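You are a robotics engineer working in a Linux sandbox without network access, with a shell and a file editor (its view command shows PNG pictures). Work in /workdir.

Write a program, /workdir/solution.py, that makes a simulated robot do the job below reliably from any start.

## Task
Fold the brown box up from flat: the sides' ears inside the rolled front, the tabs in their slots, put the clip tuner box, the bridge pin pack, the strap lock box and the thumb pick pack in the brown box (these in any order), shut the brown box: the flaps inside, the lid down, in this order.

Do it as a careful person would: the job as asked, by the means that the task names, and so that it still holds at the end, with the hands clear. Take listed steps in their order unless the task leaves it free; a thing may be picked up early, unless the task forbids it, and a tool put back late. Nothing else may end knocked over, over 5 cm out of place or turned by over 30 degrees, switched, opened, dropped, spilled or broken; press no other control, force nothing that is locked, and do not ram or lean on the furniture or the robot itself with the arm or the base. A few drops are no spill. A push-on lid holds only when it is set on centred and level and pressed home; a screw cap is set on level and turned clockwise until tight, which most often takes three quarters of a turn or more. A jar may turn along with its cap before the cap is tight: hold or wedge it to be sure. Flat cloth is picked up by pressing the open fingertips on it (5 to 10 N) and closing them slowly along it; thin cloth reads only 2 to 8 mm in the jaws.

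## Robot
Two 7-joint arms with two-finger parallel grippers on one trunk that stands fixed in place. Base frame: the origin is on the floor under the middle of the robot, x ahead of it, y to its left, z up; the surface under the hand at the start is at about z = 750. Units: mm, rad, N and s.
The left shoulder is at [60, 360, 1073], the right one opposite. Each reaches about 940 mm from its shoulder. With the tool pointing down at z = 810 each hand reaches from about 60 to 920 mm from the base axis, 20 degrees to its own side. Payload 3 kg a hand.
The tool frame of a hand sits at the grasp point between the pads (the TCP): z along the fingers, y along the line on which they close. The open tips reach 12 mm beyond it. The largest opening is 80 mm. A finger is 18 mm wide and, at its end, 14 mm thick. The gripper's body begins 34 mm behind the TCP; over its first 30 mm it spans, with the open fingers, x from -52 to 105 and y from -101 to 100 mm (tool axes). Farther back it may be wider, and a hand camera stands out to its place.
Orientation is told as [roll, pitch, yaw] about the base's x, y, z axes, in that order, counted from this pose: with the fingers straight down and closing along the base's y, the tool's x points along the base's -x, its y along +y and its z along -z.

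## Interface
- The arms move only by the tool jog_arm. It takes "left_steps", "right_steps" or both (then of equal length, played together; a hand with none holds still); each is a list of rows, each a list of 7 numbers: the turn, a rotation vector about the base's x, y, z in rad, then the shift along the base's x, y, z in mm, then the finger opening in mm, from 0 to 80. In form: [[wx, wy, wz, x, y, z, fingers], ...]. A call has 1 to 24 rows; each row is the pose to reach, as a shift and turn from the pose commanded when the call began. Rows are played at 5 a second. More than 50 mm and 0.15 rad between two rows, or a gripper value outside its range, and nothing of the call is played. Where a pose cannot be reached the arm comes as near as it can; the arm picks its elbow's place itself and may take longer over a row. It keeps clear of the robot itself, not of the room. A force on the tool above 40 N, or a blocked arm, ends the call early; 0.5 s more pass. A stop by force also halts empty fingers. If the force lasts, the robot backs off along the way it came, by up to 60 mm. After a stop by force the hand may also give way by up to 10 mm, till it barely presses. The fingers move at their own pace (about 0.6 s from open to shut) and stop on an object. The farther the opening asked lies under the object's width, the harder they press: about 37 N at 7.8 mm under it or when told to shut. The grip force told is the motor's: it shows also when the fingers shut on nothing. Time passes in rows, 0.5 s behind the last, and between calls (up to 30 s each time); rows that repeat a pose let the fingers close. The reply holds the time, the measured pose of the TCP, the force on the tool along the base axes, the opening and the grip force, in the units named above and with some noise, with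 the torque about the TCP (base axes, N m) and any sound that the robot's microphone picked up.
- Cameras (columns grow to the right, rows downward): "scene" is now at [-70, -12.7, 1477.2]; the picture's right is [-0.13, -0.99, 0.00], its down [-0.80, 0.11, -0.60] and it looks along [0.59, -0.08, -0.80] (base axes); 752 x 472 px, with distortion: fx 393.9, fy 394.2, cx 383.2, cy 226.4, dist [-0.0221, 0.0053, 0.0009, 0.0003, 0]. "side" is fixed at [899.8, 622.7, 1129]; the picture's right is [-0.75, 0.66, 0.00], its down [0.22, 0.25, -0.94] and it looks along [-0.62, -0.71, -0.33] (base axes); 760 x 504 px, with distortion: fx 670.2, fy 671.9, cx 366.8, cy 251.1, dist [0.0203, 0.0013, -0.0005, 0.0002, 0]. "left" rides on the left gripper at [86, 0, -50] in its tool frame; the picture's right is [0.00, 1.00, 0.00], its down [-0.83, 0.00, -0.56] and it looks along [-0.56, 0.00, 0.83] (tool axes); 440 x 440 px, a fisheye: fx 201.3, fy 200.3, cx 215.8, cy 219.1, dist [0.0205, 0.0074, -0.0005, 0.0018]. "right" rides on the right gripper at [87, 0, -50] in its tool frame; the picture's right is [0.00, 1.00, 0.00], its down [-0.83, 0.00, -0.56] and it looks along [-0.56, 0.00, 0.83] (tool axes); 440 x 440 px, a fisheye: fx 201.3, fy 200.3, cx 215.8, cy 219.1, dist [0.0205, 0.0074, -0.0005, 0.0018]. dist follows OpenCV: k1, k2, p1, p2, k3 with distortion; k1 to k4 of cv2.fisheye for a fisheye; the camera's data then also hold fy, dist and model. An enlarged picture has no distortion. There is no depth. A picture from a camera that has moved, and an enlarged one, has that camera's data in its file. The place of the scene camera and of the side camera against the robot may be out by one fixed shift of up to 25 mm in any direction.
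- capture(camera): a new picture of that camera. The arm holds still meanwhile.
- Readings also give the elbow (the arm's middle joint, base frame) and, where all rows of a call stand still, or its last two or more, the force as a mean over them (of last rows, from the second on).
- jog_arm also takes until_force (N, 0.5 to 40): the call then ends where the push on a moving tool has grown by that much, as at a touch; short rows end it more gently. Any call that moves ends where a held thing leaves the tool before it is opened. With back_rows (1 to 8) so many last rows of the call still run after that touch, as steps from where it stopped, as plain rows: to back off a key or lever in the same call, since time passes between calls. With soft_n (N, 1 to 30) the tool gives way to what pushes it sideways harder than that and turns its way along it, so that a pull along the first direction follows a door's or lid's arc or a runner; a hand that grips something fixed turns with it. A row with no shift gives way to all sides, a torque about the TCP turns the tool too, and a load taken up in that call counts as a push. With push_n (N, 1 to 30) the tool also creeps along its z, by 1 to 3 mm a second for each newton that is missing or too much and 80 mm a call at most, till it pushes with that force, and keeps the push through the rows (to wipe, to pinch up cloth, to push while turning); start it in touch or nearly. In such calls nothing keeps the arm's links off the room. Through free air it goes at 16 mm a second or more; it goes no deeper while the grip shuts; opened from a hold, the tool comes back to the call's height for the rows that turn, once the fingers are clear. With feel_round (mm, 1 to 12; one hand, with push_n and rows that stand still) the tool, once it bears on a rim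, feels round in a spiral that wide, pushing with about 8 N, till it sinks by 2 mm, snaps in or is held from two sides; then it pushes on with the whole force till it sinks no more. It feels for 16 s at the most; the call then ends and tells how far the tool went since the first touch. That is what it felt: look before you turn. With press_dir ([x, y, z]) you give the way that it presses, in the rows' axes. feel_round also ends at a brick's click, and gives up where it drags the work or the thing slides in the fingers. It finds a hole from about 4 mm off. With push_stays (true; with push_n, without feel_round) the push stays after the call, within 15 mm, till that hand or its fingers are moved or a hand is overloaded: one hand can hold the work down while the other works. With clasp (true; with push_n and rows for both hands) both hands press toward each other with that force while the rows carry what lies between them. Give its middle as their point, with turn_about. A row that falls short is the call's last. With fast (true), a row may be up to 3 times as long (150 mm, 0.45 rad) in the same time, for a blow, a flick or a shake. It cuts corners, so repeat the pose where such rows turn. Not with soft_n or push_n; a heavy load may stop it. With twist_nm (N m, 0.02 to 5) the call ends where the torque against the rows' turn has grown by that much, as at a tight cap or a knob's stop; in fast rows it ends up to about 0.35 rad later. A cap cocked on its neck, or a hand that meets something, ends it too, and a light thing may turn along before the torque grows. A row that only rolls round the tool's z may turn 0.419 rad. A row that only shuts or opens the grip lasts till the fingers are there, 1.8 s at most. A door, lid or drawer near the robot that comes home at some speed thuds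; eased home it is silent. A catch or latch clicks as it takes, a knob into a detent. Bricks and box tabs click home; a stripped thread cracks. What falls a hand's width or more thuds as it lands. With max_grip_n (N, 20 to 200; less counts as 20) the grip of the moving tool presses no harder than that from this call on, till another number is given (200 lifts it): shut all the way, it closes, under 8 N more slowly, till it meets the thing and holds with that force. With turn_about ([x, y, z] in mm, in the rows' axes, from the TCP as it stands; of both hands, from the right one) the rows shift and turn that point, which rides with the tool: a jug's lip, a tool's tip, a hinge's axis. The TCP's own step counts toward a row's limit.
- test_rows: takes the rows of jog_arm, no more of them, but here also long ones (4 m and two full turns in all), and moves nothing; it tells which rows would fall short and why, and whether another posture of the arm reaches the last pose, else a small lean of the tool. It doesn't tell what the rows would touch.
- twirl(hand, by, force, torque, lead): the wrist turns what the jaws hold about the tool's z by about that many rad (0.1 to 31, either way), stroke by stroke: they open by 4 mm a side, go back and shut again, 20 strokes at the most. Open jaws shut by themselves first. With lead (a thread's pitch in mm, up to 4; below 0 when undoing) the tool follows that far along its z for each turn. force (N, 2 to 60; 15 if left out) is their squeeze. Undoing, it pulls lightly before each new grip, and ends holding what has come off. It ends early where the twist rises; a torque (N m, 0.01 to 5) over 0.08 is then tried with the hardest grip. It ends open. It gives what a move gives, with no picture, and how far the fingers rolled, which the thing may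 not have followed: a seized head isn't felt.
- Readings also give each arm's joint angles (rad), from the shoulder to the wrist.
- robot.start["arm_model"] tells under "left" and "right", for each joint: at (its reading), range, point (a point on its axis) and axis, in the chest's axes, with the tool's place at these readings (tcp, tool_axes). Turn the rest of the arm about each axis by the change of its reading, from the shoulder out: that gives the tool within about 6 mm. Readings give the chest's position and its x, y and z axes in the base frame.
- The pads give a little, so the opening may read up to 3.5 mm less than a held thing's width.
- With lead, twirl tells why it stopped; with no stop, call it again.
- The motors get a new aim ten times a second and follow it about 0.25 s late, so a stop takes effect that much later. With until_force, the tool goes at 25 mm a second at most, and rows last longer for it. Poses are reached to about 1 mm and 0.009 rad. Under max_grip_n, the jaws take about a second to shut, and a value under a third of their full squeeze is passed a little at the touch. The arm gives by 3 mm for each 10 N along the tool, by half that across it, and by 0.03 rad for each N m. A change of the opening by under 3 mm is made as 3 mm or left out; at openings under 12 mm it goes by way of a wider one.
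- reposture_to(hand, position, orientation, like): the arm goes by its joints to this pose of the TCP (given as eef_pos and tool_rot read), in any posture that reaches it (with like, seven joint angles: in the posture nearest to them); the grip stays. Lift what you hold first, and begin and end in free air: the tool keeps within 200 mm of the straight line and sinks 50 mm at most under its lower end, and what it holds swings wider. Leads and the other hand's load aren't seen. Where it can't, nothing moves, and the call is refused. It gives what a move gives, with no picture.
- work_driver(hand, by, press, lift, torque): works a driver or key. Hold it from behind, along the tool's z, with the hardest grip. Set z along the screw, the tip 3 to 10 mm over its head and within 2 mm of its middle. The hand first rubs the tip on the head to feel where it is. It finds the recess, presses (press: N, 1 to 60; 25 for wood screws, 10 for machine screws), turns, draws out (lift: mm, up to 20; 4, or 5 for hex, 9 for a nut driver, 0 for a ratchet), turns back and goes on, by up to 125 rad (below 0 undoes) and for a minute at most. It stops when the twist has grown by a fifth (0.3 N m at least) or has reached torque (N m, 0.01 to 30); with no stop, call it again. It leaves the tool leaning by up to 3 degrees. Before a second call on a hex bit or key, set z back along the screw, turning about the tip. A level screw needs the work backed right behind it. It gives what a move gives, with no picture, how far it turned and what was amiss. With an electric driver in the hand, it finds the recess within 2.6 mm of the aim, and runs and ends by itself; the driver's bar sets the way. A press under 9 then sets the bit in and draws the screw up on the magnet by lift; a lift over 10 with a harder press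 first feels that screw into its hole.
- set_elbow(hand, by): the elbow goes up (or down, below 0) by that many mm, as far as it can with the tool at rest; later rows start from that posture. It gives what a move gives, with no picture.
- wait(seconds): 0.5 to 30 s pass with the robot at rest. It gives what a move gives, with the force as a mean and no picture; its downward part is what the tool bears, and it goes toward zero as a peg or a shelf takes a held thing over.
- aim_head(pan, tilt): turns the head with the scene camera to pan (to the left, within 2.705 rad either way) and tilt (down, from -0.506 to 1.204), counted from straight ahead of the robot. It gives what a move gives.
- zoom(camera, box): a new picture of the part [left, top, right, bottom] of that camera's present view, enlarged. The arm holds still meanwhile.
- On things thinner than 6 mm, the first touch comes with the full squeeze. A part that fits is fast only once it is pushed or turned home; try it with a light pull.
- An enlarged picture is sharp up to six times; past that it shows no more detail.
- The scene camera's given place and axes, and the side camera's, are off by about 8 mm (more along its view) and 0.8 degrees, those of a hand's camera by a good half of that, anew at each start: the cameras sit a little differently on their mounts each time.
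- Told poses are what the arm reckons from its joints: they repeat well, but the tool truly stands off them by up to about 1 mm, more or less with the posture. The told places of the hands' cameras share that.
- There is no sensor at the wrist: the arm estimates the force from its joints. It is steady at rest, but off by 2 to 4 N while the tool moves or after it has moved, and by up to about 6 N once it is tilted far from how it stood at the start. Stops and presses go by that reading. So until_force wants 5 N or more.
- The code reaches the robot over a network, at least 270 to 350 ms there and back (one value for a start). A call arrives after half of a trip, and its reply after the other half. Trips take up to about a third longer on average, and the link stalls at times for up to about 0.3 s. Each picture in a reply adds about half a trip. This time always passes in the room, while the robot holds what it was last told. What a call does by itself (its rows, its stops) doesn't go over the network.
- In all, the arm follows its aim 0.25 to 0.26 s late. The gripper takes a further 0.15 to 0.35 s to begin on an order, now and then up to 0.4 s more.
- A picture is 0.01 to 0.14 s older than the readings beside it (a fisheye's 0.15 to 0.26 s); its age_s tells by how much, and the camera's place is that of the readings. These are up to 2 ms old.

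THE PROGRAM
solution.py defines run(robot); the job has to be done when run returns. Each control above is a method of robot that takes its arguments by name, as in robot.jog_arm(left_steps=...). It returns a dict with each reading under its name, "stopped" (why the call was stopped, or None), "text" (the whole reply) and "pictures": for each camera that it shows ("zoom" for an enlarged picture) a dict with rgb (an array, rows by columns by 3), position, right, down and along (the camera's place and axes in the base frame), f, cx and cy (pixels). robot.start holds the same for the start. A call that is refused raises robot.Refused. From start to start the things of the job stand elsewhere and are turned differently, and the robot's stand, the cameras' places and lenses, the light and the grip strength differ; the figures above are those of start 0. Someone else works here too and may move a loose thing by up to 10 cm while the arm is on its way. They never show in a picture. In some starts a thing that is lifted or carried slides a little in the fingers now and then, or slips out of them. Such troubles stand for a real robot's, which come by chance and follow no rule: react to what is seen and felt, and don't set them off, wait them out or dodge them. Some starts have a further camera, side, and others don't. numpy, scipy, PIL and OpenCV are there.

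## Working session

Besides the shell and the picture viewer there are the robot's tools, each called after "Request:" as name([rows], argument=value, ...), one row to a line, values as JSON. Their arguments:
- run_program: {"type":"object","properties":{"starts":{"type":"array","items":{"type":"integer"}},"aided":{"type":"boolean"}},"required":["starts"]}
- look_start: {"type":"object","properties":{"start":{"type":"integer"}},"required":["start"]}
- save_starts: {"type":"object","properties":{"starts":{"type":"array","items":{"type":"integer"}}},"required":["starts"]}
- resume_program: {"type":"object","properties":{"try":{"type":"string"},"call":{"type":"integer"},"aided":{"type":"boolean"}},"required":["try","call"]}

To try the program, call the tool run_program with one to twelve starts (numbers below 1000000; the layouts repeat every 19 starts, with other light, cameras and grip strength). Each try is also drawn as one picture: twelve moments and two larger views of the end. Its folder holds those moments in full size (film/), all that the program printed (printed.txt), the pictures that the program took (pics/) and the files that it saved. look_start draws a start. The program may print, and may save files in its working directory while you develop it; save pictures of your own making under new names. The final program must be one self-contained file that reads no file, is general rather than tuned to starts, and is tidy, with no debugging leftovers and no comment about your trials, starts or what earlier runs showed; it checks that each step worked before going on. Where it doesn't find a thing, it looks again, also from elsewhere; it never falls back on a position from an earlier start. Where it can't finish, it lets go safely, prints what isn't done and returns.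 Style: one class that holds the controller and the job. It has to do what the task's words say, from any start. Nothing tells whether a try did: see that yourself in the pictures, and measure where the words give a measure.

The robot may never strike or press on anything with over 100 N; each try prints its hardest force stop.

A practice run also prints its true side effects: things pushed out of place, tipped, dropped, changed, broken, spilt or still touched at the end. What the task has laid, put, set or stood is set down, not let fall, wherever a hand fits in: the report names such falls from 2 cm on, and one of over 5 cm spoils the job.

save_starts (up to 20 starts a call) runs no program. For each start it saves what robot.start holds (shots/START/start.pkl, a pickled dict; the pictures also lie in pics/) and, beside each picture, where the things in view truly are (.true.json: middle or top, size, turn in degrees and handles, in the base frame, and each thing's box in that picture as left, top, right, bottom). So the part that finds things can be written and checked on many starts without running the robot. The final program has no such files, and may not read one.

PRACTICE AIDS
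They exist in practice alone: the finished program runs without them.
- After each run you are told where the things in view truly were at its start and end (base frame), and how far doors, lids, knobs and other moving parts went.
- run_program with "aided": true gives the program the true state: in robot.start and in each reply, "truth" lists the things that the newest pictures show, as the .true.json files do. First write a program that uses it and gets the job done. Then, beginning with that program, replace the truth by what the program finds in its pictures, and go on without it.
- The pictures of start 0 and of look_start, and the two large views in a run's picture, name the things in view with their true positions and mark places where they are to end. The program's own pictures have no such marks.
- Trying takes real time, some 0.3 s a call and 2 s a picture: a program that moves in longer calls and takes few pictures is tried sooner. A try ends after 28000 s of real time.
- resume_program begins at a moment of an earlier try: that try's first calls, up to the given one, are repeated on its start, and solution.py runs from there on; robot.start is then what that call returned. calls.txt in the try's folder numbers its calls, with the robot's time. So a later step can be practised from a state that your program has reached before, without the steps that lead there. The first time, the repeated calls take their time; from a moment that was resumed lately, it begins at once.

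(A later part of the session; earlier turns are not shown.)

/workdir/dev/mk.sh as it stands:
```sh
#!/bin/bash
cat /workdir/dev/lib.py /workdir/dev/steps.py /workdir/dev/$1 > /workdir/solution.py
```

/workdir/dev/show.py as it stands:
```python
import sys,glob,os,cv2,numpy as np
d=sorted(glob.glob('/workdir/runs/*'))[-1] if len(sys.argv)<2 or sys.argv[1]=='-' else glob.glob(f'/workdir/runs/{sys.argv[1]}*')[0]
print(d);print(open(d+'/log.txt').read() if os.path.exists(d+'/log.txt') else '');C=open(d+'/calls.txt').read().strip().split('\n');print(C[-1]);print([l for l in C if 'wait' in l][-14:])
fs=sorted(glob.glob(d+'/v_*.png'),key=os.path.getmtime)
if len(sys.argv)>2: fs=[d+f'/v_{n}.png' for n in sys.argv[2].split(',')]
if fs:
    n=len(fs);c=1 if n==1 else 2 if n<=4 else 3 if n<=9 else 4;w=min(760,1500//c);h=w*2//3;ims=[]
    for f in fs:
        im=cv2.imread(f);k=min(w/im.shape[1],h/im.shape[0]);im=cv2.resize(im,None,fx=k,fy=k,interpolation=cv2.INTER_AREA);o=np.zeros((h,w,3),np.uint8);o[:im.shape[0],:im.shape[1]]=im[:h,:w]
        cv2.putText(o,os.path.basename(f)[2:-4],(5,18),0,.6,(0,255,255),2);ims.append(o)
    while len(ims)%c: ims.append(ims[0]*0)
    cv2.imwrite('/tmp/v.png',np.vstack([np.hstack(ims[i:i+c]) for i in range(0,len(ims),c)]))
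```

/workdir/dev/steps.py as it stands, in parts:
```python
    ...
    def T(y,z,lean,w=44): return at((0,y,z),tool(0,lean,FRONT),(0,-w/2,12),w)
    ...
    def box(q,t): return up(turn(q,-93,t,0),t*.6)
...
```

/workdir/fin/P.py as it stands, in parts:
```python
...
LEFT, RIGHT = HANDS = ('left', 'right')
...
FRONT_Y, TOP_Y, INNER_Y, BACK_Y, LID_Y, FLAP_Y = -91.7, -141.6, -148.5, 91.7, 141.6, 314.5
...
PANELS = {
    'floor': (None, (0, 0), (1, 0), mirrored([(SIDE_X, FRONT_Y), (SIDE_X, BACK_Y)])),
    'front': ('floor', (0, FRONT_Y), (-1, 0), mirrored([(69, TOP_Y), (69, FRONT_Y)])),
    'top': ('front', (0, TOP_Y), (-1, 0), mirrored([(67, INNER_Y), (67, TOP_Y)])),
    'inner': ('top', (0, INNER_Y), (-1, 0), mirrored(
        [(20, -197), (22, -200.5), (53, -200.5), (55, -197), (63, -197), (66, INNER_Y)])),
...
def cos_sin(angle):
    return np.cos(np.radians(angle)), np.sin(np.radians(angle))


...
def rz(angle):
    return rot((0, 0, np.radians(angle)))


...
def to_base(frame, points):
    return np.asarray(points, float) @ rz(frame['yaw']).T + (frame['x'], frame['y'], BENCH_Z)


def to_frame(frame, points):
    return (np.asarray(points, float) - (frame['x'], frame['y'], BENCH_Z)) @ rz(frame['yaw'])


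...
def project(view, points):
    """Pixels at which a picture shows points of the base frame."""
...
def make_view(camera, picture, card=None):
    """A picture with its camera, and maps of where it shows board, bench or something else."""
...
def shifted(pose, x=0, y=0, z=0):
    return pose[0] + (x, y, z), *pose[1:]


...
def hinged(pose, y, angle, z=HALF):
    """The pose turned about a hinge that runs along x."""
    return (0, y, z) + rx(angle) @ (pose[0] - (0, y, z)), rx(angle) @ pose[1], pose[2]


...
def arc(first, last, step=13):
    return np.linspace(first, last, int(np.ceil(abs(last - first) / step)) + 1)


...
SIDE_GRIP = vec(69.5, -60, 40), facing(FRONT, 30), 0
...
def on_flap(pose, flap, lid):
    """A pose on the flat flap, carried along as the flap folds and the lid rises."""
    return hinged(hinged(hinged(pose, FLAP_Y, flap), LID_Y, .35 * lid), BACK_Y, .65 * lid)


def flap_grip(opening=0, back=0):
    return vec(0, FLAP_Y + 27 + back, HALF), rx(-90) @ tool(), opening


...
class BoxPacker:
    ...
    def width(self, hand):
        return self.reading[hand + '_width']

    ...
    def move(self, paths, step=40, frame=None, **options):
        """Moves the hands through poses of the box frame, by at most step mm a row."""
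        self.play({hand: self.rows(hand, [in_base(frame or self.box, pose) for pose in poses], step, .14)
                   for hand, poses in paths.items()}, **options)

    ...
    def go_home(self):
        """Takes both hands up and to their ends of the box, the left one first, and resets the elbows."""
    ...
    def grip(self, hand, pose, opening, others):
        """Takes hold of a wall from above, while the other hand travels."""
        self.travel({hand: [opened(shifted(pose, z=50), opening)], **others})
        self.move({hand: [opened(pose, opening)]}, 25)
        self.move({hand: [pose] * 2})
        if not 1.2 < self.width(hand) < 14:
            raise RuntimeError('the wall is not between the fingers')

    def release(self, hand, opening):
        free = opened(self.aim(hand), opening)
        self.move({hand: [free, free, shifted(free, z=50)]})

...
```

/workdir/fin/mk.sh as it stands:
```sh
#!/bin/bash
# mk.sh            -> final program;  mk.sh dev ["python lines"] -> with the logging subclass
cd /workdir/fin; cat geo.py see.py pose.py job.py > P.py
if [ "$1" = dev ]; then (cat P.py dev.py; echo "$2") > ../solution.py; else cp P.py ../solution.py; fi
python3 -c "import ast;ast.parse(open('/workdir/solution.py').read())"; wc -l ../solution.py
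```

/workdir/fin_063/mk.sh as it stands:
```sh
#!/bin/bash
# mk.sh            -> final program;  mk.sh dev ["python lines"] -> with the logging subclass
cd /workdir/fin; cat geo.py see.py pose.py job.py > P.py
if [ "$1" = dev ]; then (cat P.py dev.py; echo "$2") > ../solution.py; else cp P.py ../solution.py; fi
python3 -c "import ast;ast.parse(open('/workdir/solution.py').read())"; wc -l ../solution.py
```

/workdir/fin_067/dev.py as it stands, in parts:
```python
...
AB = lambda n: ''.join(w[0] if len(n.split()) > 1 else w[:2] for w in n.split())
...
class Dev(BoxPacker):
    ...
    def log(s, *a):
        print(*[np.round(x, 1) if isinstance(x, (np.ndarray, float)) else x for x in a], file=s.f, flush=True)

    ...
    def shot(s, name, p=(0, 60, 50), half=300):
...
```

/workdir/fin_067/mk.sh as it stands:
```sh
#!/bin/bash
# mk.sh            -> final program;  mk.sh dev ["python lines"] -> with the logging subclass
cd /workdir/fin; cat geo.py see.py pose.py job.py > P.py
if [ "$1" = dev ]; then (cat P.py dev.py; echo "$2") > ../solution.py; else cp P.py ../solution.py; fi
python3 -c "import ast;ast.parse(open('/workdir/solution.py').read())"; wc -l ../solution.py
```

```bash
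cd /workdir/fin; python3 show.py 072 6 10 -t 26 | cut -c1-210; python3 show.py 072 5 -t 12 | cut -c1-210;  python3 show.py 072 2 17 -t 6 | cut -c1-210
```

```text
== 072_start6
  spot ctb True 80 0.87 at(-21,-33,-0) err(2.5,-1.0,0.0) 
 491.9 at(145,-33,0.2) moved(0,0,-0.0) err(1.6,0.6,0.4) q0.88 F3,4 #232 pack the clip tuner bo
  spot bpp True 130 0.85 at(-7,445,102) err(-0.7,-1.2,1.0) 
  spot ctb True 80 0.73 at(-26,-34,1) err(-2.4,-1.9,1.5) 
  spot bpp True 80 0.76 at(36,-29,90) err(-0.4,-2.9,-1.0) 
 518.2 at(145,-34,0.2) moved(-0,-1,-0.0) err(1.6,-0.3,0.4) q0.91 F2,2 #248 pack the bridge pin pa
  spot tpp True 130 0.83 at(107,412,85) err(-1.2,-0.7,0.5) 
  spot ctb True 80 0.71 at(-26,-34,1) err(-2.4,-2.8,1.5) 
  spot bpp True 80 0.77 at(36,-28,90) err(-0.4,-1.8,-1.0) 
  spot tpp True 80 0.86 at(-33,37,91) err(-1.9,0.7,0.5) 
 546.6 at(145,-34,0.3) moved(-0,0,0.1) err(0.4,0.1,0.4) q0.88 F3,3 #265 pack the thumb pick pa
  spot slb True 130 0.77 at(74,-297,87) err(0.1,2.0,1.0) 
  spot ctb True 80 0.72 at(-22,-33,-0) err(1.4,-1.4,0.0) 
  spot bpp True 80 0.77 at(37,-27,90) err(0.9,-0.4,-1.0) 
  spot tpp True 80 0.87 at(-30,36,91) err(1.4,0.1,0.5) 
  spot slb True 80 0.72 at(25,42,3) err(1.4,0.1,3.0) 
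 573.7 at(145,-34,0.2) moved(0,0,-0.0) err(0.5,0.2,0.4) q0.88 F2,3 #282 pack the strap lock bo
 604.4 at(146,-34,-0.0) moved(1,-0,-0.2) err(-0.2,-1.1,0.2) ba=15 li=12/23 q0.90 F3,5 #296 raise the lid 24,6
  ! 615.6 close_lid:1367 stopped in row 14 (left hand): the force on the tool passed its limit at 60 N (the reading
     l[  2  69 195] w0.0 F[0 8 6] q[-1.   1.2  1.5  2.4 -1.3  0.9 -0.2] r[ 73 -71  42] w2.9 F[ 2 -5  2] q[ 2.3 -1.2 -2.1  2.2 -1.2  0.5 -0.6]
  TROUBLE stopped in row 14 (left hand): the force on the tool passed its limit at 60 N (t
     l[  2  69 195] w0.0 F[0 8 6] q[-1.   1.2  1.5  2.4 -1.3  0.9 -0.2] r[ 73 -71  42] w2.9 F[ 2 -5  2] q[ 2.3 -1.2 -2.1  2.2 -1.2  0.5 -0.6]
  shot 1 trouble fr=89 to=86 in=93 li=81 fl=61 fs=89 fw=86 ffe=90 nw=86 nfe=90 [ 1. -9. 10.] 2.0
 626.7 at(146,-34,-0.0) moved(0,0,0.0) err(0.3,30.9,-0.8) ba=15 li=12/36 fl=56/61 q0.56 F10,6
  shot 2 end fr=89 to=86 in=93 fl=61 fs=89 fw=86 ffe=90 ns=89 nfe=90 [  0. -31.   1.] 1.0
END 636.9 55
== 072_start10
  ! 737.1 close_lid:1367 stopped in row 14 (left hand): the force on the tool passed its limit at 48 N (the reading
     l[ -1  53 190] w0.0 F[-1  3  3] q[-0.8  1.1  1.5  2.4 -1.2  0.7 -0. ] r[ 73 -69  41] w2.9 F[ 1 -1  2] q[ 2.1 -1.1 -2.1  2.4 -1.3  0.4 -0.6]
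  TROUBLE stopped in row 14 (left hand): the force on the tool passed its limit at 48 N (t
     l[ -1  53 190] w0.0 F[-1  3  3] q[-0.8  1.1  1.5  2.4 -1.2  0.7 -0. ] r[ 73 -69  41] w2.9 F[ 1 -1  2] q[ 2.1 -1.1 -2.1  2.4 -1.3  0.4 -0.6]
  shot 1 trouble fr=89 to=87 in=92 li=72 fl=62 fs=90 fw=88 ffe=90 nw=84 nfe=90 [  4. -16.   3.] 2.0
 748.3 at(198,-90,1.9) moved(4,-17,1.1) err(-0.5,4.6,-0.8) ba=15 li=33 fl=24/62 q0.83 F5,3
  ! 758.4 close_lid:1367 stopped in row 12 (left hand): the force on the tool passed its limit at 51 N (the reading
     l[ -3  56 191] w9.7 F[-3  4  6] q[-0.8  1.2  1.5  2.4 -1.4  0.9  0.1] r[ 74 -70  40] w2.7 F[ 3 -2  3] q[ 2.1 -1.1 -2.1  2.4 -1.2  0.5 -0.7]
  TROUBLE stopped in row 12 (left hand): the force on the tool passed its limit at 51 N (t
     l[ -3  56 191] w9.7 F[-3  4  6] q[-0.8  1.2  1.5  2.4 -1.4  0.9  0.1] r[ 74 -70  40] w2.7 F[ 3 -2  3] q[ 2.1 -1.1 -2.1  2.4 -1.2  0.5 -0.7]
  shot 2 trouble fr=89 to=87 in=92 li=73 fl=62 fs=90 fw=88 ffe=90 nw=83 nfe=90 [  3. -16.   3.] 2.0
 770.2 at(202,-106,3.5) moved(3,-16,1.5) err(0.3,3.6,-0.2) ba=29 li=16/33 fl=24/62 q0.64 F8,5
  ! 780.3 close_lid:1367 stopped in row 12 (left hand): the force on the tool passed its limit at 54 N (the reading
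     l[ -1  55 191] w2.3 F[2 3 3] q[-0.7  1.   1.5  2.4 -1.2  0.7  0.1] r[ 73 -70  40] w2.9 F[-1 -2  1] q[ 2.1 -1.1 -2.1  2.4 -1.2  0.5 -0.8]
  TROUBLE stopped in row 12 (left hand): the force on the tool passed its limit at 54 N (t
     l[ -1  55 191] w2.3 F[2 3 3] q[-0.7  1.   1.5  2.4 -1.2  0.7  0.1] r[ 73 -70  40] w2.9 F[-1 -2  1] q[ 2.1 -1.1 -2.1  2.4 -1.2  0.5 -0.8]
  shot 3 trouble fr=89 to=87 in=92 li=72 fl=62 fs=90 fw=88 ffe=90 nw=82 nfe=90 [  2. -16.   3.] 2.0
 791.6 at(203,-122,5.5) moved(1,-15,2.0) err(-0.7,3.4,-0.2) ba=27 li=22 fl=24/62 q0.61 F5,3
  ! 801.8 close_lid:1367 stopped in row 12 (left hand): the force on the tool passed its limit at 55 N (the reading
     l[ -3  56 192] w0.0 F[-1  4  6] q[-0.7  1.1  1.5  2.3 -1.4  0.8  0.2] r[ 73 -70  40] w2.9 F[ 0 -7  1] q[ 2.  -1.2 -2.   2.4 -1.1  0.5 -0.9]
  TROUBLE stopped in row 12 (left hand): the force on the tool passed its limit at 55 N (t
     l[ -3  56 192] w0.0 F[-1  4  6] q[-0.7  1.1  1.5  2.3 -1.4  0.8  0.2] r[ 73 -70  40] w2.9 F[ 0 -7  1] q[ 2.  -1.2 -2.   2.4 -1.1  0.5 -0.9]
  shot 4 trouble fr=89 to=87 in=92 li=73 fl=62 fs=90 fw=88 ffe=90 nw=82 nfe=90 [  2. -17.   3.] 2.0
 813.9 at(206,-139,7.7) moved(1,-17,2.2) err(-0.8,3.4,0.0) ba=17 li=38 fl=24/62 q0.90 F7,7
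  shot 5 end fr=89 to=87 in=92 li=34 fl=62 fw=88 ffe=90 nfe=90 [ 1. -3.  1.] 0.0
END 822.1 76
== 072_start5
 689.6 at(196,-44,-0.3) moved(-0,-0,0.0) err(0.3,-1.1,0.3) q0.94 F3,3 #328 pack the bridge pin pa
 725.4 at(196,-44,0.3) moved(0,-0,0.6) err(0.6,-0.4,0.9) ba=29 li=-1/5 q0.87 F3,4 #343 raise the lid 24,6
  ! 752.1 close_lid:1375 stopped in row 2 (right hand): the force on the tool passed its limit at 40 N (the reading
     l[ 0 67 71] w80.0 F[-1  1  3] q[-0.6  0.9  1.1  2.4 -1.4  0.3  1.5] r[  0 -92  68] w10.1 F[-2 -2  1] q[ 2.1 -0.9 -2.   2.6 -1.4  0.5 -0.3]
  TROUBLE stopped in row 2 (right hand): the force on the tool passed its limit at 40 N (t
     l[ 0 67 71] w80.0 F[-1  1  3] q[-0.6  0.9  1.1  2.4 -1.4  0.3  1.5] r[  0 -92  68] w10.1 F[-2 -2  1] q[ 2.1 -0.9 -2.   2.6 -1.4  0.5 -0.3]
  shot 2 trouble fr=89 to=88 in=91 ba=88 li=70 fl=97 ffe=90 fbe=90 nfe=90 nbe=90 [-1. -6.  1.] 0.0
 761.0 at(196,-50,0.9) moved(-0,-6,0.6) err(0.3,-0.4,0.6) ba=42 li=34 fl=36/65 q0.87 F9,13
 795.6 at(197,-50,1.1) moved(1,0,0.2) err(1.7,1.0,-0.2) ba=92 li=89/94 fl=89/86 q0.88 F14,9 #380 swing the lid over 90,
 800.7 at(195,-50,1.6) moved(-2,0,0.5) err(-0.2,1.3,0.2) ba=90/88 li=90/94 fl=89/86 q0.98 F3,2 #386 press the lid down
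  shot 3 end fr=89 to=88 in=91 li=94 fl=86 ffe=90 nfe=90 [ 0. -1.  1.] 0.0
END 807.8 73
== 072_start2
 651.4 at(143,-71,-0.1) moved(-0,0,-0.0) err(0.2,-1.1,-0.1) q0.90 F2,2 #312 pack the strap lock bo
 682.8 at(143,-70,0.2) moved(0,1,0.3) err(-0.3,-0.1,0.2) ba=25 li=4/6 q0.89 F2,5 #326 raise the lid 24,6
 719.2 at(146,-72,0.0) moved(3,-2,-0.2) err(2.5,0.0,-0.0) ba=92 li=82/91 fl=89/89 q0.84 F6,10 #345 swing the lid over 90,
 724.2 at(145,-71,0.1) moved(-2,1,0.1) err(0.9,0.6,0.1) ba=90/90 li=90/91 fl=89/89 q0.89 F1,2 #351 press the lid down
  shot 1 end fr=89 to=87 in=92 li=91 fl=89 fs=90 fw=88 ffe=90 nfe=90 [-1. -1.  1.] 0.0
END 731.2 67
== 072_start17
 682.6 at(194,-57,0.4) moved(0,-1,-0.1) err(1.5,-2.9,0.2) q0.90 F2,2 #330 pack the bridge pin pa
 714.9 at(194,-55,0.9) moved(1,2,0.5) err(1.3,0.1,-0.2) ba=29 li=-1/5 q0.92 F2,4 #345 raise the lid 24,6
 751.0 at(197,-59,0.9) moved(3,-4,-0.0) err(3.2,0.1,-0.3) ba=91 li=83/92 fl=89/88 q0.86 F6,8 #364 swing the lid over 90,
 756.9 at(195,-59,1.4) moved(-2,0,0.5) err(1.0,0.1,0.3) ba=91/90 li=86/92 fl=90/88 q0.84 F1,1 #370 press the lid down
  shot 2 end fr=89 to=88 in=91 li=92 fl=88 fw=88 ffe=90 nfe=90 [-1. -0.  1.] 0.0
END 764.8 70
```

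```bash
cd /workdir/fin && python3 show.py 072 6 10 -g 'ear|flap|raise|lid' -p 'v_0[1-2]' | cut -c1-200 | grep -v TROUB | grep -v '!' | head -30
```

```text
== 072_start6
 97.0 at(94,-30,0.8) moved(2,-0,0.2) err(0.3,0.8,-0.0) ns=33 q0.90 F20,5 #46 near side 44
 215.8 at(148,-31,3.2) moved(-0,-0,0.3) err(0.4,0.2,0.4) nw=19 q0.86 F33,7 #102 near wing 18
 253.6 at(152,-30,3.8) moved(4,1,0.6) err(0.5,0.3,-0.0) fw=90/87 nw=84/86 q0.89 F23,18 #119 near wing and
 292.7 at(155,-29,4.9) moved(3,1,1.0) err(0.7,1.1,0.0) fs=82/81 ns=79 q0.83 F19,24 #136 near side and
 319.6 at(155,-30,4.9) moved(-0,-1,0.0) err(0.6,-0.3,0.0) ffe=83/79 nfe=83/83 q0.88 F19,2 #146 near front ea
 427.5 at(155,3,5.7) moved(-1,-0,0.2) err(0.3,0.7,-0.2) fbe=85 nbe=85 q0.97 F3,3 #197 near back ear
 463.5 at(145,-34,0.2) moved(-5,-1,0.2) err(1.5,0.5,0.4) fl=56/63 q0.93 F4,3 #215 flap 62
 604.4 at(146,-34,-0.0) moved(1,-0,-0.2) err(-0.2,-1.1,0.2) ba=15 li=12/23 q0.90 F3,5 #296 raise the lid 24,6
== 072_start10
 151.2 at(99,-81,1.1) moved(2,-1,-0.0) err(2.0,-0.7,0.5) ns=39 q0.98 F21,6 #70 near side 44
 265.8 at(159,-78,2.9) moved(-1,1,-0.1) err(1.8,-0.3,0.2) nw=20 q0.95 F30,4 #127 near wing 18
 304.1 at(164,-78,3.5) moved(5,0,0.6) err(1.6,-0.7,-0.2) fw=89/88 nw=83 q0.90 F22,20 #144 near wing and
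 369.4 at(167,-79,4.2) moved(2,-1,0.7) err(1.2,-0.8,0.5) fs=81 ns=82 q0.80 F22,24 #175 near side and
 396.2 at(167,-79,4.1) moved(-0,-0,-0.1) err(1.9,-1.0,0.4) ffe=84/81 nfe=84/82 q0.83 F23,2 #185 near front ea
 510.5 at(165,-42,6.4) moved(-1,1,1.1) err(2.7,-1.4,0.7) fbe=85 nbe=85 q0.87 F2,2 #235 near back ear
 547.4 at(193,-79,0.0) moved(-7,-2,0.0) err(3.0,-1.7,0.4) fl=63/62 q0.83 F4,2 #253 flap 62
 725.8 at(193,-74,0.8) moved(0,7,0.8) err(0.9,4.4,0.1) ba=24 li=6/21 q0.85 F2,2 #350 raise the lid 24,6
```

View /tmp/v.png

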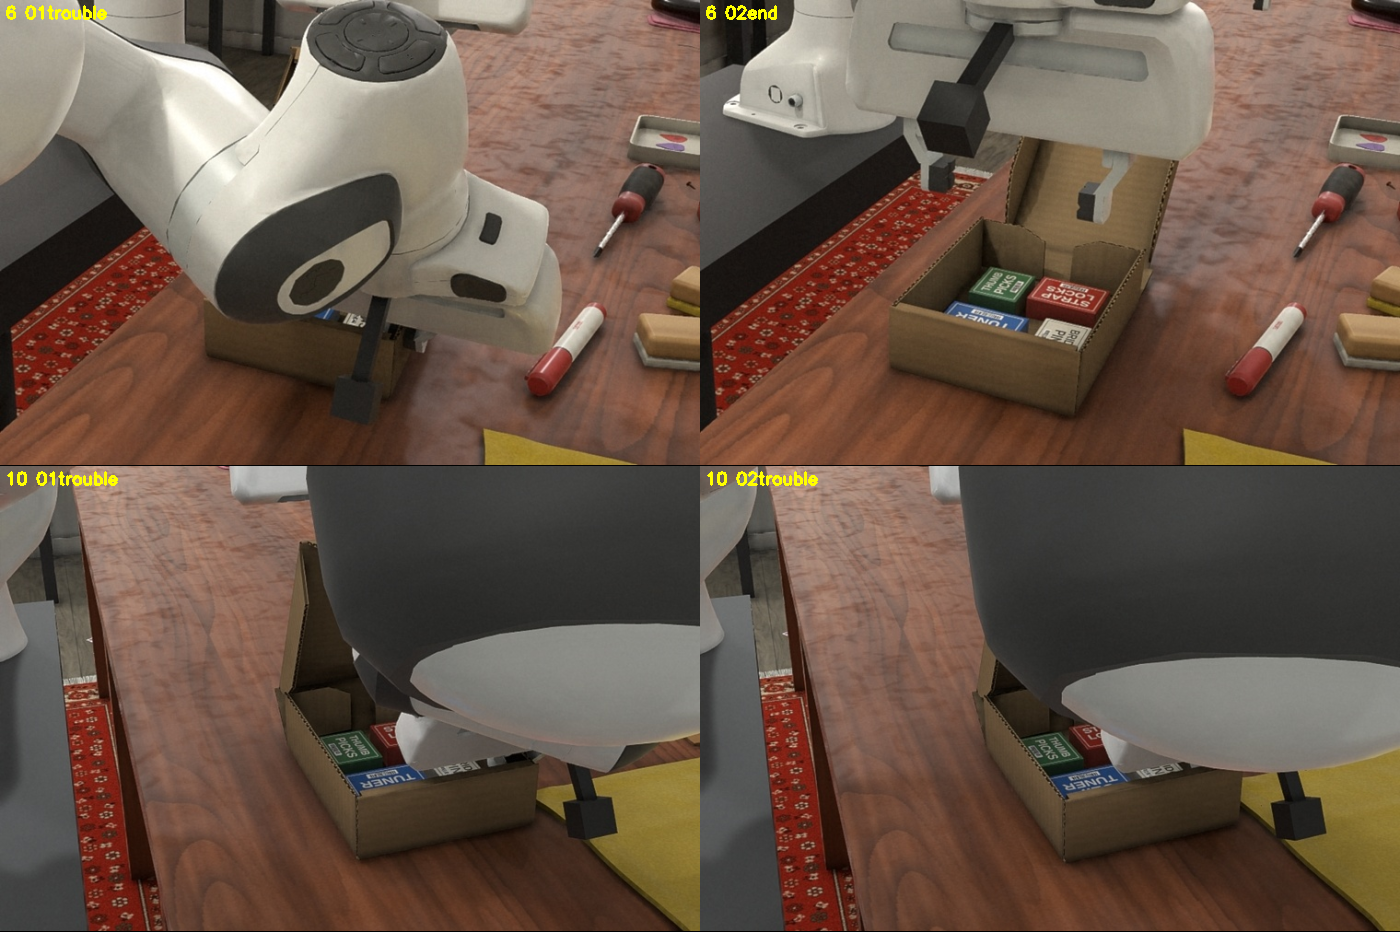

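```bash
cd /workdir/fin && cat > x2.py <<'E'
def peek(s, tag, hand=RIGHT, p=(0, 95, 30), half=75):
    cam = make_view(hand, s.robot.capture(camera=hand)['pictures'][hand], s.card.get(hand)); s.fresh = set()
    P = to_base(s.box, p); u, v = project(cam, P); k = half * 200 / np.linalg.norm(P - cam['position'])
    try: r = s.robot.zoom(camera=hand, box=[int(max(0, u - k)), int(max(0, v - k)), int(min(440, u + k)), int(min(440, v + k))])
    except s.robot.Refused: return
    s.n += 1; cv2.imwrite(f'v_{s.n:02d}{tag}.jpg', r['pictures']['zoom']['rgb'][:, :, ::-1]); b = s.T.get('brown box')
    s.log('  peek', s.n, tag, *[f"{AB(n)}={s.T[n]['now']:.0f}" for n in PANELS if n in s.fresh and 'now' in s.T[n]], b and np.round(to_frame(s.box, b['centre'])),
          *[f"{h[0]}F{np.round(rz(-s.box['yaw']) @ s.reading[h + '_ft_force']).astype(int)} w{s.width(h)}" for h in HANDS])
Dev.peek = peek
def raise_lid(self):
    def held(lid, opening=0, back=0):
        return on_flap(flap_grip(opening, back + 4), 72 - .42 * lid, lid)
    self.peek('homeL', LEFT)
    self.grip(RIGHT, SIDE_GRIP, 30, {LEFT: [held(0, 30, 50)]})
    self.peek('g')
    self.move({LEFT: [held(0, 30)]}, 20)
    self.move({LEFT: [held(0)] * 2})
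    for a, b in ((6, 24), (33, 51), (60, 78), (87, 96)):
        self.move({LEFT: [held(lid) for lid in arc(a, b, 9)]}); self.peek(f'r{b}')
    self.move({LEFT: [held(lid) for lid in [*arc(87, 33, 9)]] + [held(33, 24, back) for back in (0, 0, 60)]})
    self.peek('rest')
    self.release(RIGHT, 30)
    raise SystemExit
Dev.raise_lid = raise_lid
E
./mk.sh dev "$(cat x2.py)"
```

```text
1580 ../solution.py
```

Request:
resume_program(try="072_start6", call=282, aided=true)

```text
start 6: the program ran to its end; ended at 612 s after 29 calls; force stops 0; side effects: none; picture: runs/073_start6/film.png
truly, at the start (base frame, mm): brown box middle [448.0, -22.0, 751.0], turned 26.0 degrees; clip tuner box middle [370.0, -266.0, 759.0], turned -83.0 degrees; brown box inside top [447.0, -20.0, 753.0], turned 26.0 degrees; bridge pin pack middle [451.0, 413.0, 758.0], turned -79.0 degrees; strap lock box middle [536.0, -332.0, 759.0], turned -94.0 degrees; thumb pick pack middle [565.0, 379.0, 758.0], turned 85.0 degrees; brown box inner wall middle [523.0, -178.0, 751.0], turned to 0.0 degrees (shut 90.0, open 0.0); cross screwdriver middle [645.0, 270.0, 765.0], turned -97.0 degrees; brown box wall top middle [511.0, -152.0, 751.0], turned to -0.0 degrees (shut 90.0, open 0.0); brown box right lid wing middle [423.0, 224.0, 751.0], turned to 0.0 degrees (shut 90.0, open 0.0); brown box front wall middle [499.0, -127.0, 751.0], turned to -0.0 degrees (shut 90.0, open 0.0); brown box left front ear middle [414.0, -168.0, 751.0], turned to -0.0 degrees (shut 90.0, open 0.0); brown box right back ear middle [482.0, 124.0, 751.0], turned to 0.0 degrees (shut 90.0, open 0.0); brown box right front ear middle [584.0, -87.0, 751.0], turned to -0.0 degrees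 (shut 90.0, open 0.0); largest hex key middle [726.0, 281.0, 765.0], turned to -0.0 degrees (shut 0.0, open 180.0); second hex key middle [732.0, 286.0, 765.0], turned to -0.0 degrees (shut 0.0, open 180.0)
truly, at the end (base frame, mm): brown box middle [459.0, -34.0, 751.0], turned 1.0 degrees; clip tuner box middle [437.0, -66.0, 762.0], turned -180.0 degrees; brown box inside top [459.0, -32.0, 753.0], turned 1.0 degrees; bridge pin pack middle [497.0, -60.0, 761.0], turned -89.0 degrees; strap lock box middle [483.0, 8.0, 762.0], turned 180.0 degrees; thumb pick pack middle [429.0, 2.0, 761.0], turned 91.0 degrees; brown box right front ear middle [500.0, -122.0, 777.0], turned to 89.6 degrees (shut 90.0, open 0.0); brown box lid flap middle [457.0, 251.0, 880.0], turned to 56.7 degrees (shut 90.0, open 0.0); brown box wall top middle [460.0, -123.0, 802.0], turned to 86.3 degrees (shut 90.0, open 0.0); brown box right side middle [529.0, -33.0, 777.0], turned to 89.4 degrees (shut 90.0, open 0.0); brown box inner wall middle [460.0, -119.0, 777.0], turned to 92.9 degrees (shut 90.0, open 0.0); brown box front wall middle [460.0, -126.0, 777.0], turned to 89.4 degrees (shut 90.0, open 0.0); brown box left front ear middle [420.0, -123.0, 777.0], turned to 89.6 degrees (shut 90.0, open 0.0); marker pen middle [635.0, -10.0, 759.0], turned -99.0 degrees; brown box lid middle [457.0, 178.0, 812.0], turned to 17.6 degrees (shut 90.0, open 0.0); brown box right lid wing middle [523.0, 171.0, 830.0], turned to 86.9 degrees (shut 90.0, open 0.0)
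truly, parts that move: brown box inner wall turns from 90 (shut) to 0 (open) degrees: 0 at the start, 0 to 108.7 on the way, 92.9 at the end; brown box wall top turns from 90 (shut) to 0 (open) degrees: -0 at the start, -0 to 97.3 on the way, 86.3 at the end; brown box right lid wing turns from 90 (shut) to 0 (open) degrees: 0 at the start, -0.1 to 160.6 on the way, 86.9 at the end; brown box front wall turns from 90 (shut) to 0 (open) degrees: -0 at the start, -0.1 to 90.5 on the way, 89.4 at the end; brown box left front ear turns from 90 (shut) to 0 (open) degrees: -0 at the start, -58.6 to 154.4 on the way, 89.6 at the end; brown box right back ear turns from 90 (shut) to 0 (open) degrees: 0 at the start, -56.4 to 90.7 on the way, 86.4 at the end; brown box right front ear turns from 90 (shut) to 0 (open) degrees: -0 at the start, -59.2 to 90 on the way, 89.6 at the end; largest hex key turns from 0 (shut) to 180 (open) degrees: -0 at the start, -0 to -0 on the way, -0 at the end
```

```bash
cd /workdir/fin && python3 show.py 073 6 -p 'v_0[1-7]' | cut -c1-200
```

```text
== 073_start6
resumed ir/runs/072_start6/state.pkl ['pack the strap lock box ']
  peek 1 homeL fr=89 to=86 in=93 li=-1 fl=63 fs=89 fw=87 ffe=90 nfe=90 [-0. -0.  1.] lF[ 0 -1  0] w79.9 rF[0 0 0] w79.9
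  peek 2 g fr=89 to=86 in=93 li=-2 fl=63 fs=89 fw=87 ffe=90 nfe=90 [ 1. -1.  1.] lF[ 1 -1  0] w29.5 rF[1 1 0] w2.5
  peek 3 r24 fr=89 to=86 in=93 li=9 fl=62 fs=89 fw=87 ffe=90 nw=86 nfe=90 [ 1. -1.  2.] lF[ 0 -2 -2] w2.7 rF[1 2 2] w2.5
  peek 4 r51 fr=89 to=86 in=93 li=28 fl=49 fs=89 fw=87 ffe=90 nw=86 nfe=90 [-0. -0.  4.] lF[-1 -1 -2] w2.7 rF[2 0 3] w2.5
  peek 5 r78 fr=89 to=86 in=93 li=45 fl=36 fs=89 fw=87 ffe=90 nw=86 nfe=90 [-0.  1.  6.] lF[1 1 2] w2.7 rF[1 0 5] w2.5
  peek 6 r96 fr=89 to=86 in=93 li=46 fl=29 fs=89 fw=87 ffe=90 nw=86 nfe=90 [-0. -0.  5.] lF[2 2 2] w2.7 rF[1 0 5] w2.5
  peek 7 rest fr=89 to=86 in=93 fl=57 fs=89 ffe=90 fbe=86 ns=89 nfe=90 [-0. -0.  3.] lF[-1 -1  0] w23.8 rF[3 0 1] w2.5
  shot 8 end fr=89 to=86 in=93 li=18 fl=57 fs=89 fw=87 ffe=90 nfe=90 [-0. -0.  1.] 1.0
END 611.2 4
```

View /tmp/v.png

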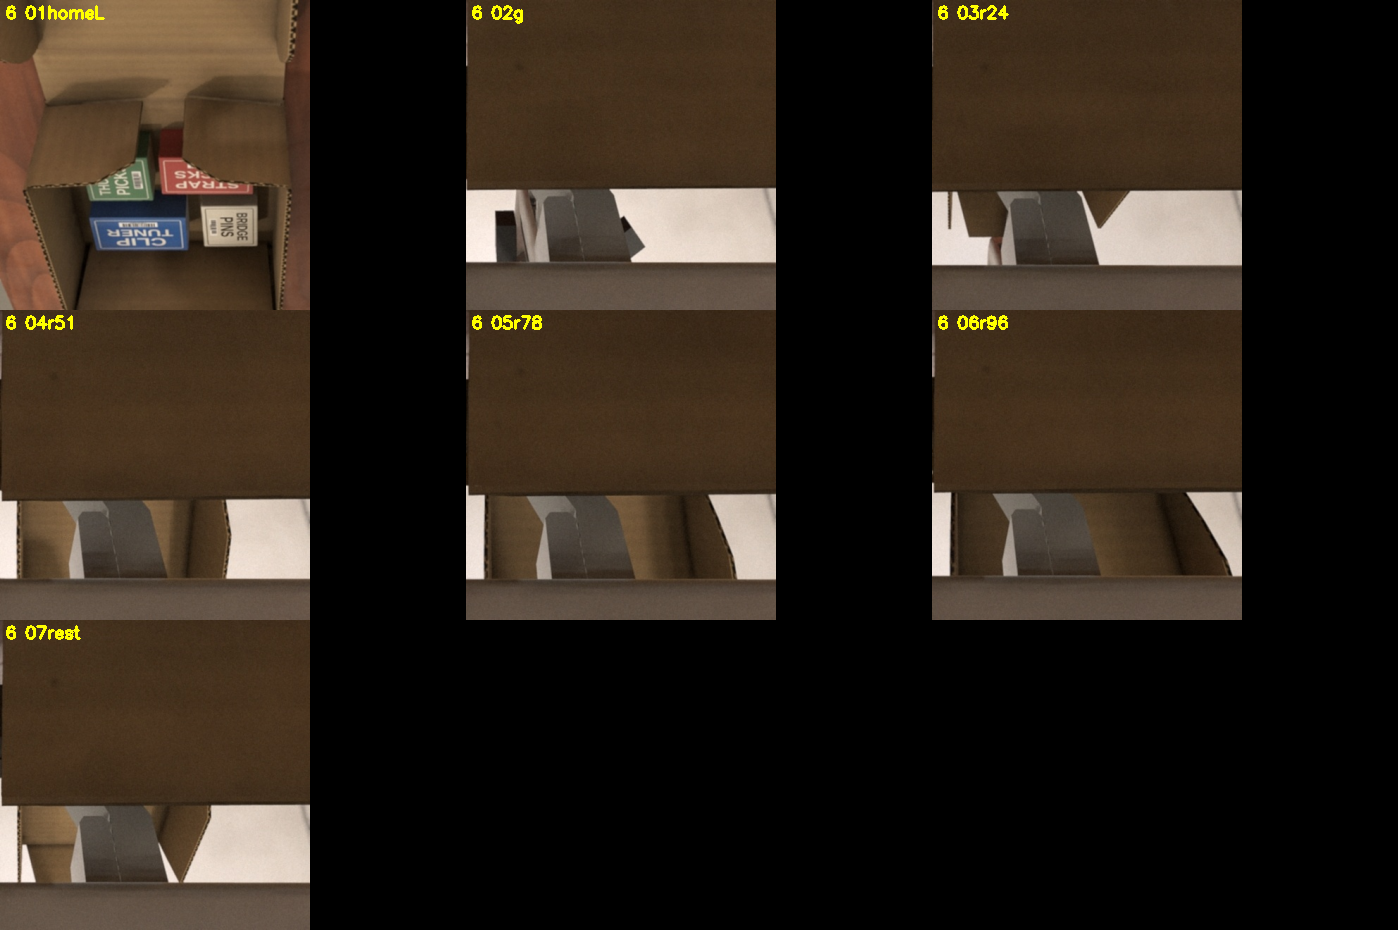

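```bash
cd /workdir/fin && cat > x2.py <<'E'
def rest(s, tag):
    s.shot(tag, (0, 150, 60), 200); t = s.T.get('lid')
    if t and 'lid' in s.fresh:
        _, y, z = to_frame(s.box, t['centre']); _, y0, z0 = to_frame(s.box, s.T['brown box']['centre']); li = t['now']
        b = min(np.arange(-10, 100, .5), key=lambda b: np.hypot(91.7 + 50 * cos_sin(b)[0] + 86.5 * cos_sin(b + li)[0] - y + y0, 50 * cos_sin(b)[1] + 86.5 * cos_sin(b + li)[1] - z + z0))
        s.log('   back~', float(b), 'lid', float(li), *[f"{h[0]}F{np.round(rz(-s.box['yaw']) @ s.reading[h + '_ft_force']).astype(int)}" for h in HANDS])
Dev.rest = rest
def raise_lid(self):
    def held(lid, opening=0, back=0):
        return hinged(shifted(hinged(flap_grip(opening, back + 4), FLAP_Y, 72 - .42 * lid), y=K * min(1, lid / 50)), BACK_Y, lid)
    self.grip(RIGHT, SIDE_GRIP, 30, {LEFT: [held(0, 30, 50)]})
    self.move({LEFT: [held(0, 30)]}, 20)
    self.move({LEFT: [held(0)] * 2})
    for a, b in ((6, 24), (33, 51), (60, 78), (87, 96)):
        self.move({LEFT: [held(lid) for lid in arc(a, b, 9)]}); self.rest(f'r{b}')
    self.move({LEFT: [held(lid) for lid in [*arc(87, 45, 9)]] + [held(45, 24, back) for back in (0, 0, 60)]})
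    self.release(RIGHT, 30)
    self.go_home()
    self.rest('rest')
    raise SystemExit
Dev.raise_lid = raise_lid
E
./mk.sh dev "$(cat x2.py)
K=6"
```

```text
1578 ../solution.py
```

Request:
resume_program(try="072_start6", call=282, aided=true)

```text
start 6: the program ran to its end; ended at 612 s after 22 calls; force stops 0; side effects: none; picture: runs/074_start6/film.png
truly, at the start (base frame, mm): brown box middle [448.0, -22.0, 751.0], turned 26.0 degrees; clip tuner box middle [370.0, -266.0, 759.0], turned -83.0 degrees; brown box inside top [447.0, -20.0, 753.0], turned 26.0 degrees; bridge pin pack middle [451.0, 413.0, 758.0], turned -79.0 degrees; strap lock box middle [536.0, -332.0, 759.0], turned -94.0 degrees; thumb pick pack middle [565.0, 379.0, 758.0], turned 85.0 degrees; brown box inner wall middle [523.0, -178.0, 751.0], turned to 0.0 degrees (shut 90.0, open 0.0); cross screwdriver middle [645.0, 270.0, 765.0], turned -97.0 degrees; brown box wall top middle [511.0, -152.0, 751.0], turned to -0.0 degrees (shut 90.0, open 0.0); brown box right lid wing middle [423.0, 224.0, 751.0], turned to 0.0 degrees (shut 90.0, open 0.0); brown box front wall middle [499.0, -127.0, 751.0], turned to -0.0 degrees (shut 90.0, open 0.0); brown box left front ear middle [414.0, -168.0, 751.0], turned to -0.0 degrees (shut 90.0, open 0.0); brown box right back ear middle [482.0, 124.0, 751.0], turned to 0.0 degrees (shut 90.0, open 0.0); brown box right front ear middle [584.0, -87.0, 751.0], turned to -0.0 degrees (shut 90.0, open 0.0); largest hex key middle [726.0, 281.0, 765.0], turned to -0.0 degrees (shut 0.0, open 180.0); second hex key middle [732.0, 286.0, 765.0], turned to -0.0 degrees (shut 0.0, open 180.0)
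truly, at the end (base frame, mm): brown box middle [461.0, -33.0, 751.0], turned 0.0 degrees; clip tuner box middle [439.0, -65.0, 762.0], turned -180.0 degrees; brown box inside top [461.0, -31.0, 753.0], turned 0.0 degrees; bridge pin pack middle [498.0, -59.0, 761.0], turned -89.0 degrees; strap lock box middle [485.0, 9.0, 762.0], turned 180.0 degrees; thumb pick pack middle [430.0, 3.0, 761.0], turned 91.0 degrees; brown box lid flap middle [460.0, 254.0, 881.0], turned to 50.5 degrees (shut 90.0, open 0.0); brown box wall top middle [461.0, -121.0, 802.0], turned to 86.3 degrees (shut 90.0, open 0.0); brown box front wall middle [461.0, -125.0, 777.0], turned to 89.4 degrees (shut 90.0, open 0.0); brown box inner wall middle [461.0, -118.0, 777.0], turned to 92.9 degrees (shut 90.0, open 0.0); brown box right lid wing middle [526.0, 171.0, 832.0], turned to 86.9 degrees (shut 90.0, open 0.0); brown box lid middle [460.0, 179.0, 814.0], turned to 14.4 degrees (shut 90.0, open 0.0); brown box left lid wing middle [395.0, 171.0, 832.0], turned to 86.0 degrees (shut 90.0, open 0.0); cross screwdriver middle [645.0, 270.0, 765.0], turned -97.0 degrees; brown box right side middle [530.0, -33.0, 777.0], turned to 89.4 degrees (shut 90.0, open 0.0); brown box left side middle [391.0, -33.0, 777.0], turned to 89.0 degrees (shut 90.0, open 0.0)
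truly, parts that move: brown box inner wall turns from 90 (shut) to 0 (open) degrees: 0 at the start, 0 to 92.9 on the way, 92.9 at the end; brown box wall top turns from 90 (shut) to 0 (open) degrees: -0 at the start, -0 to 86.3 on the way, 86.3 at the end; brown box right lid wing turns from 90 (shut) to 0 (open) degrees: 0 at the start, 0 to 86.9 on the way, 86.9 at the end; brown box front wall turns from 90 (shut) to 0 (open) degrees: -0 at the start, -0 to 89.4 on the way, 89.4 at the end; brown box left front ear turns from 90 (shut) to 0 (open) degrees: -0 at the start, -0 to -0 on the way, -0 at the end; brown box right back ear turns from 90 (shut) to 0 (open) degrees: 0 at the start, 0 to 87.6 on the way, 87.6 at the end; brown box right front ear turns from 90 (shut) to 0 (open) degrees: -0 at the start, -0 to -0 on the way, -0 at the end; largest hex key turns from 0 (shut) to 180 (open) degrees: -0 at the start, -0 to -0 on the way, -0 at the end
```

```bash
cd /workdir/fin && python3 show.py - 6 | cut -c1-200
```

```text
== 074_start6
resumed ir/runs/072_start6/state.pkl ['pack the strap lock box ']
  shot 1 r24 fr=89 to=86 in=93 li=8 fl=60 fs=89 fw=87 ns=89 nw=86 [1. 1. 4.] 0.0
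   back~ 18.0 lid 7.8 lF[ 0 -4 -1] rF[2 4 2]
  shot 2 r51 fr=89 to=86 in=93 li=28 fl=46 fs=89 fw=87 ns=89 nw=86 [1. 1. 8.] 0.0
   back~ 29.5 lid 28.0 lF[-1  0 -1] rF[2 1 6]
  shot 3 r78 fr=89 to=86 in=93 li=41 fl=31 fs=89 fw=87 ns=89 nw=86 [ 2.  2. 10.] 0.0
   back~ 47.0 lid 40.8 lF[0 2 1] rF[-1  1  9]
  shot 4 r96 fr=89 to=86 in=93 li=38 fl=22 fs=89 fw=87 ns=89 nw=86 [2. 2. 9.] 0.0
   back~ 68.0 lid 37.7 lF[-1  1  2] rF[0 1 8]
  shot 5 rest fr=89 to=86 in=93 li=14 fl=50 fs=89 fw=87 ns=89 nw=86 [2. 1. 1.] 0.0
   back~ 18.5 lid 14.4 lF[ 0 -2  1] rF[-1  3 -1]
  shot 6 end fr=89 to=86 in=93 li=14 fl=50 fs=89 fw=87 ns=89 nw=86 [2. 1. 1.] 0.0
END 611.1 2
```

```bash
cd /workdir/fin && sed -i 's/self.grip(RIGHT, SIDE_GRIP, 30, {LEFT: \[held(0, 30, 50)\]})/self.grip(RIGHT, shifted(SIDE_GRIP, y=DY), 30, {LEFT: [held(0, 30, 50)]})/; s/self.move({LEFT: \[held(0, 30)\]}, 20)/self.move({LEFT: [held(0, 30)], RIGHT: [shifted(SIDE_GRIP, y=DY, z=-2)]}, 20)/' x2.py && ./mk.sh dev "$(cat x2.py)
K=3; DY=50"
```

```text
1578 ../solution.py
```

Request:
resume_program(try="072_start6", call=282, aided=true)

```text
start 6: the program ran to its end; ended at 611 s after 22 calls; force stops 0; side effects: none; picture: runs/075_start6/film.png
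truly, at the start (base frame, mm): brown box middle [448.0, -22.0, 751.0], turned 26.0 degrees; clip tuner box middle [370.0, -266.0, 759.0], turned -83.0 degrees; brown box inside top [447.0, -20.0, 753.0], turned 26.0 degrees; bridge pin pack middle [451.0, 413.0, 758.0], turned -79.0 degrees; strap lock box middle [536.0, -332.0, 759.0], turned -94.0 degrees; thumb pick pack middle [565.0, 379.0, 758.0], turned 85.0 degrees; brown box inner wall middle [523.0, -178.0, 751.0], turned to 0.0 degrees (shut 90.0, open 0.0); cross screwdriver middle [645.0, 270.0, 765.0], turned -97.0 degrees; brown box wall top middle [511.0, -152.0, 751.0], turned to -0.0 degrees (shut 90.0, open 0.0); brown box right lid wing middle [423.0, 224.0, 751.0], turned to 0.0 degrees (shut 90.0, open 0.0); brown box front wall middle [499.0, -127.0, 751.0], turned to -0.0 degrees (shut 90.0, open 0.0); brown box left front ear middle [414.0, -168.0, 751.0], turned to -0.0 degrees (shut 90.0, open 0.0); brown box right back ear middle [482.0, 124.0, 751.0], turned to 0.0 degrees (shut 90.0, open 0.0); brown box right front ear middle [584.0, -87.0, 751.0], turned to -0.0 degrees (shut 90.0, open 0.0); largest hex key middle [726.0, 281.0, 765.0], turned to -0.0 degrees (shut 0.0, open 180.0); second hex key middle [732.0, 286.0, 765.0], turned to -0.0 degrees (shut 0.0, open 180.0)
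truly, at the end (base frame, mm): brown box middle [461.0, -34.0, 751.0], turned 0.0 degrees; clip tuner box middle [439.0, -65.0, 762.0], turned -180.0 degrees; brown box inside top [461.0, -32.0, 753.0], turned 0.0 degrees; bridge pin pack middle [498.0, -60.0, 761.0], turned -89.0 degrees; strap lock box middle [485.0, 8.0, 762.0], turned 180.0 degrees; thumb pick pack middle [430.0, 2.0, 761.0], turned 91.0 degrees; brown box lid flap middle [460.0, 239.0, 902.0], turned to 51.8 degrees (shut 90.0, open 0.0); brown box wall top middle [462.0, -123.0, 802.0], turned to 86.3 degrees (shut 90.0, open 0.0); brown box front wall middle [462.0, -126.0, 777.0], turned to 89.4 degrees (shut 90.0, open 0.0); brown box inner wall middle [462.0, -119.0, 777.0], turned to 92.9 degrees (shut 90.0, open 0.0); brown box right lid wing middle [526.0, 161.0, 847.0], turned to 86.9 degrees (shut 90.0, open 0.0); brown box lid middle [460.0, 170.0, 829.0], turned to 6.9 degrees (shut 90.0, open 0.0); brown box left lid wing middle [394.0, 160.0, 847.0], turned to 86.0 degrees (shut 90.0, open 0.0); cross screwdriver middle [645.0, 270.0, 765.0], turned -97.0 degrees; brown box right side middle [530.0, -34.0, 777.0], turned to 90.0 degrees (shut 90.0, open 0.0); brown box left side middle [392.0, -34.0, 777.0], turned to 89.0 degrees (shut 90.0, open 0.0)
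truly, parts that move: brown box inner wall turns from 90 (shut) to 0 (open) degrees: 0 at the start, 0 to 92.9 on the way, 92.9 at the end; brown box wall top turns from 90 (shut) to 0 (open) degrees: -0 at the start, -0 to 86.3 on the way, 86.3 at the end; brown box right lid wing turns from 90 (shut) to 0 (open) degrees: 0 at the start, 0 to 86.9 on the way, 86.9 at the end; brown box front wall turns from 90 (shut) to 0 (open) degrees: -0 at the start, -0 to 89.4 on the way, 89.4 at the end; brown box left front ear turns from 90 (shut) to 0 (open) degrees: -0 at the start, -0 to -0 on the way, -0 at the end; brown box right back ear turns from 90 (shut) to 0 (open) degrees: 0 at the start, 0 to 89.3 on the way, 89.3 at the end; brown box right front ear turns from 90 (shut) to 0 (open) degrees: -0 at the start, -0 to -0 on the way, -0 at the end; largest hex key turns from 0 (shut) to 180 (open) degrees: -0 at the start, -0 to -0 on the way, -0 at the end
```

```bash
cd /workdir/fin && python3 show.py - 6 -p 'v_0[2-5]' | cut -c1-200
```

```text
== 075_start6
resumed ir/runs/072_start6/state.pkl ['pack the strap lock box ']
  shot 1 r24 fr=89 to=86 in=93 li=10 fl=59 fs=90 fw=87 fbe=80 nw=86 [1. 1. 2.] 0.0
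   back~ 16.5 lid 9.6 lF[ 0 -5 -2] rF[2 4 6]
  shot 2 r51 fr=89 to=86 in=93 li=18 fl=46 fs=89 fw=87 fbe=85 nw=86 [1. 2. 4.] 0.0
   back~ 37.5 lid 17.7 lF[ 0 -2 -6] rF[ 2  2 12]
  shot 3 r78 fr=89 to=86 in=93 li=14 fl=36 fs=90 fw=87 fbe=88 nw=86 [2. 2. 4.] 0.0
   back~ 67.5 lid 14.4 lF[-1  0 -1] rF[ 0  3 10]
  shot 4 r96 fr=89 to=86 in=93 ba=85 li=12 fl=28 fs=90 fw=87 fbe=89 [2. 1. 4.] 0.0
   back~ 86.5 lid 12.5 lF[-1  1 -1] rF[ 0  2 12]
  shot 5 rest fr=89 to=86 in=93 li=7 fl=52 fs=90 fw=87 ns=89 nw=86 [ 2. -0.  1.] 0.0
   back~ 30.5 lid 6.9 lF[ 0 -1  0] rF[ 1  2 -1]
  shot 6 end fr=89 to=86 in=93 li=7 fl=52 fs=90 fw=87 ns=89 nw=86 [ 2. -0.  1.] 0.0
END 609.7 1
```

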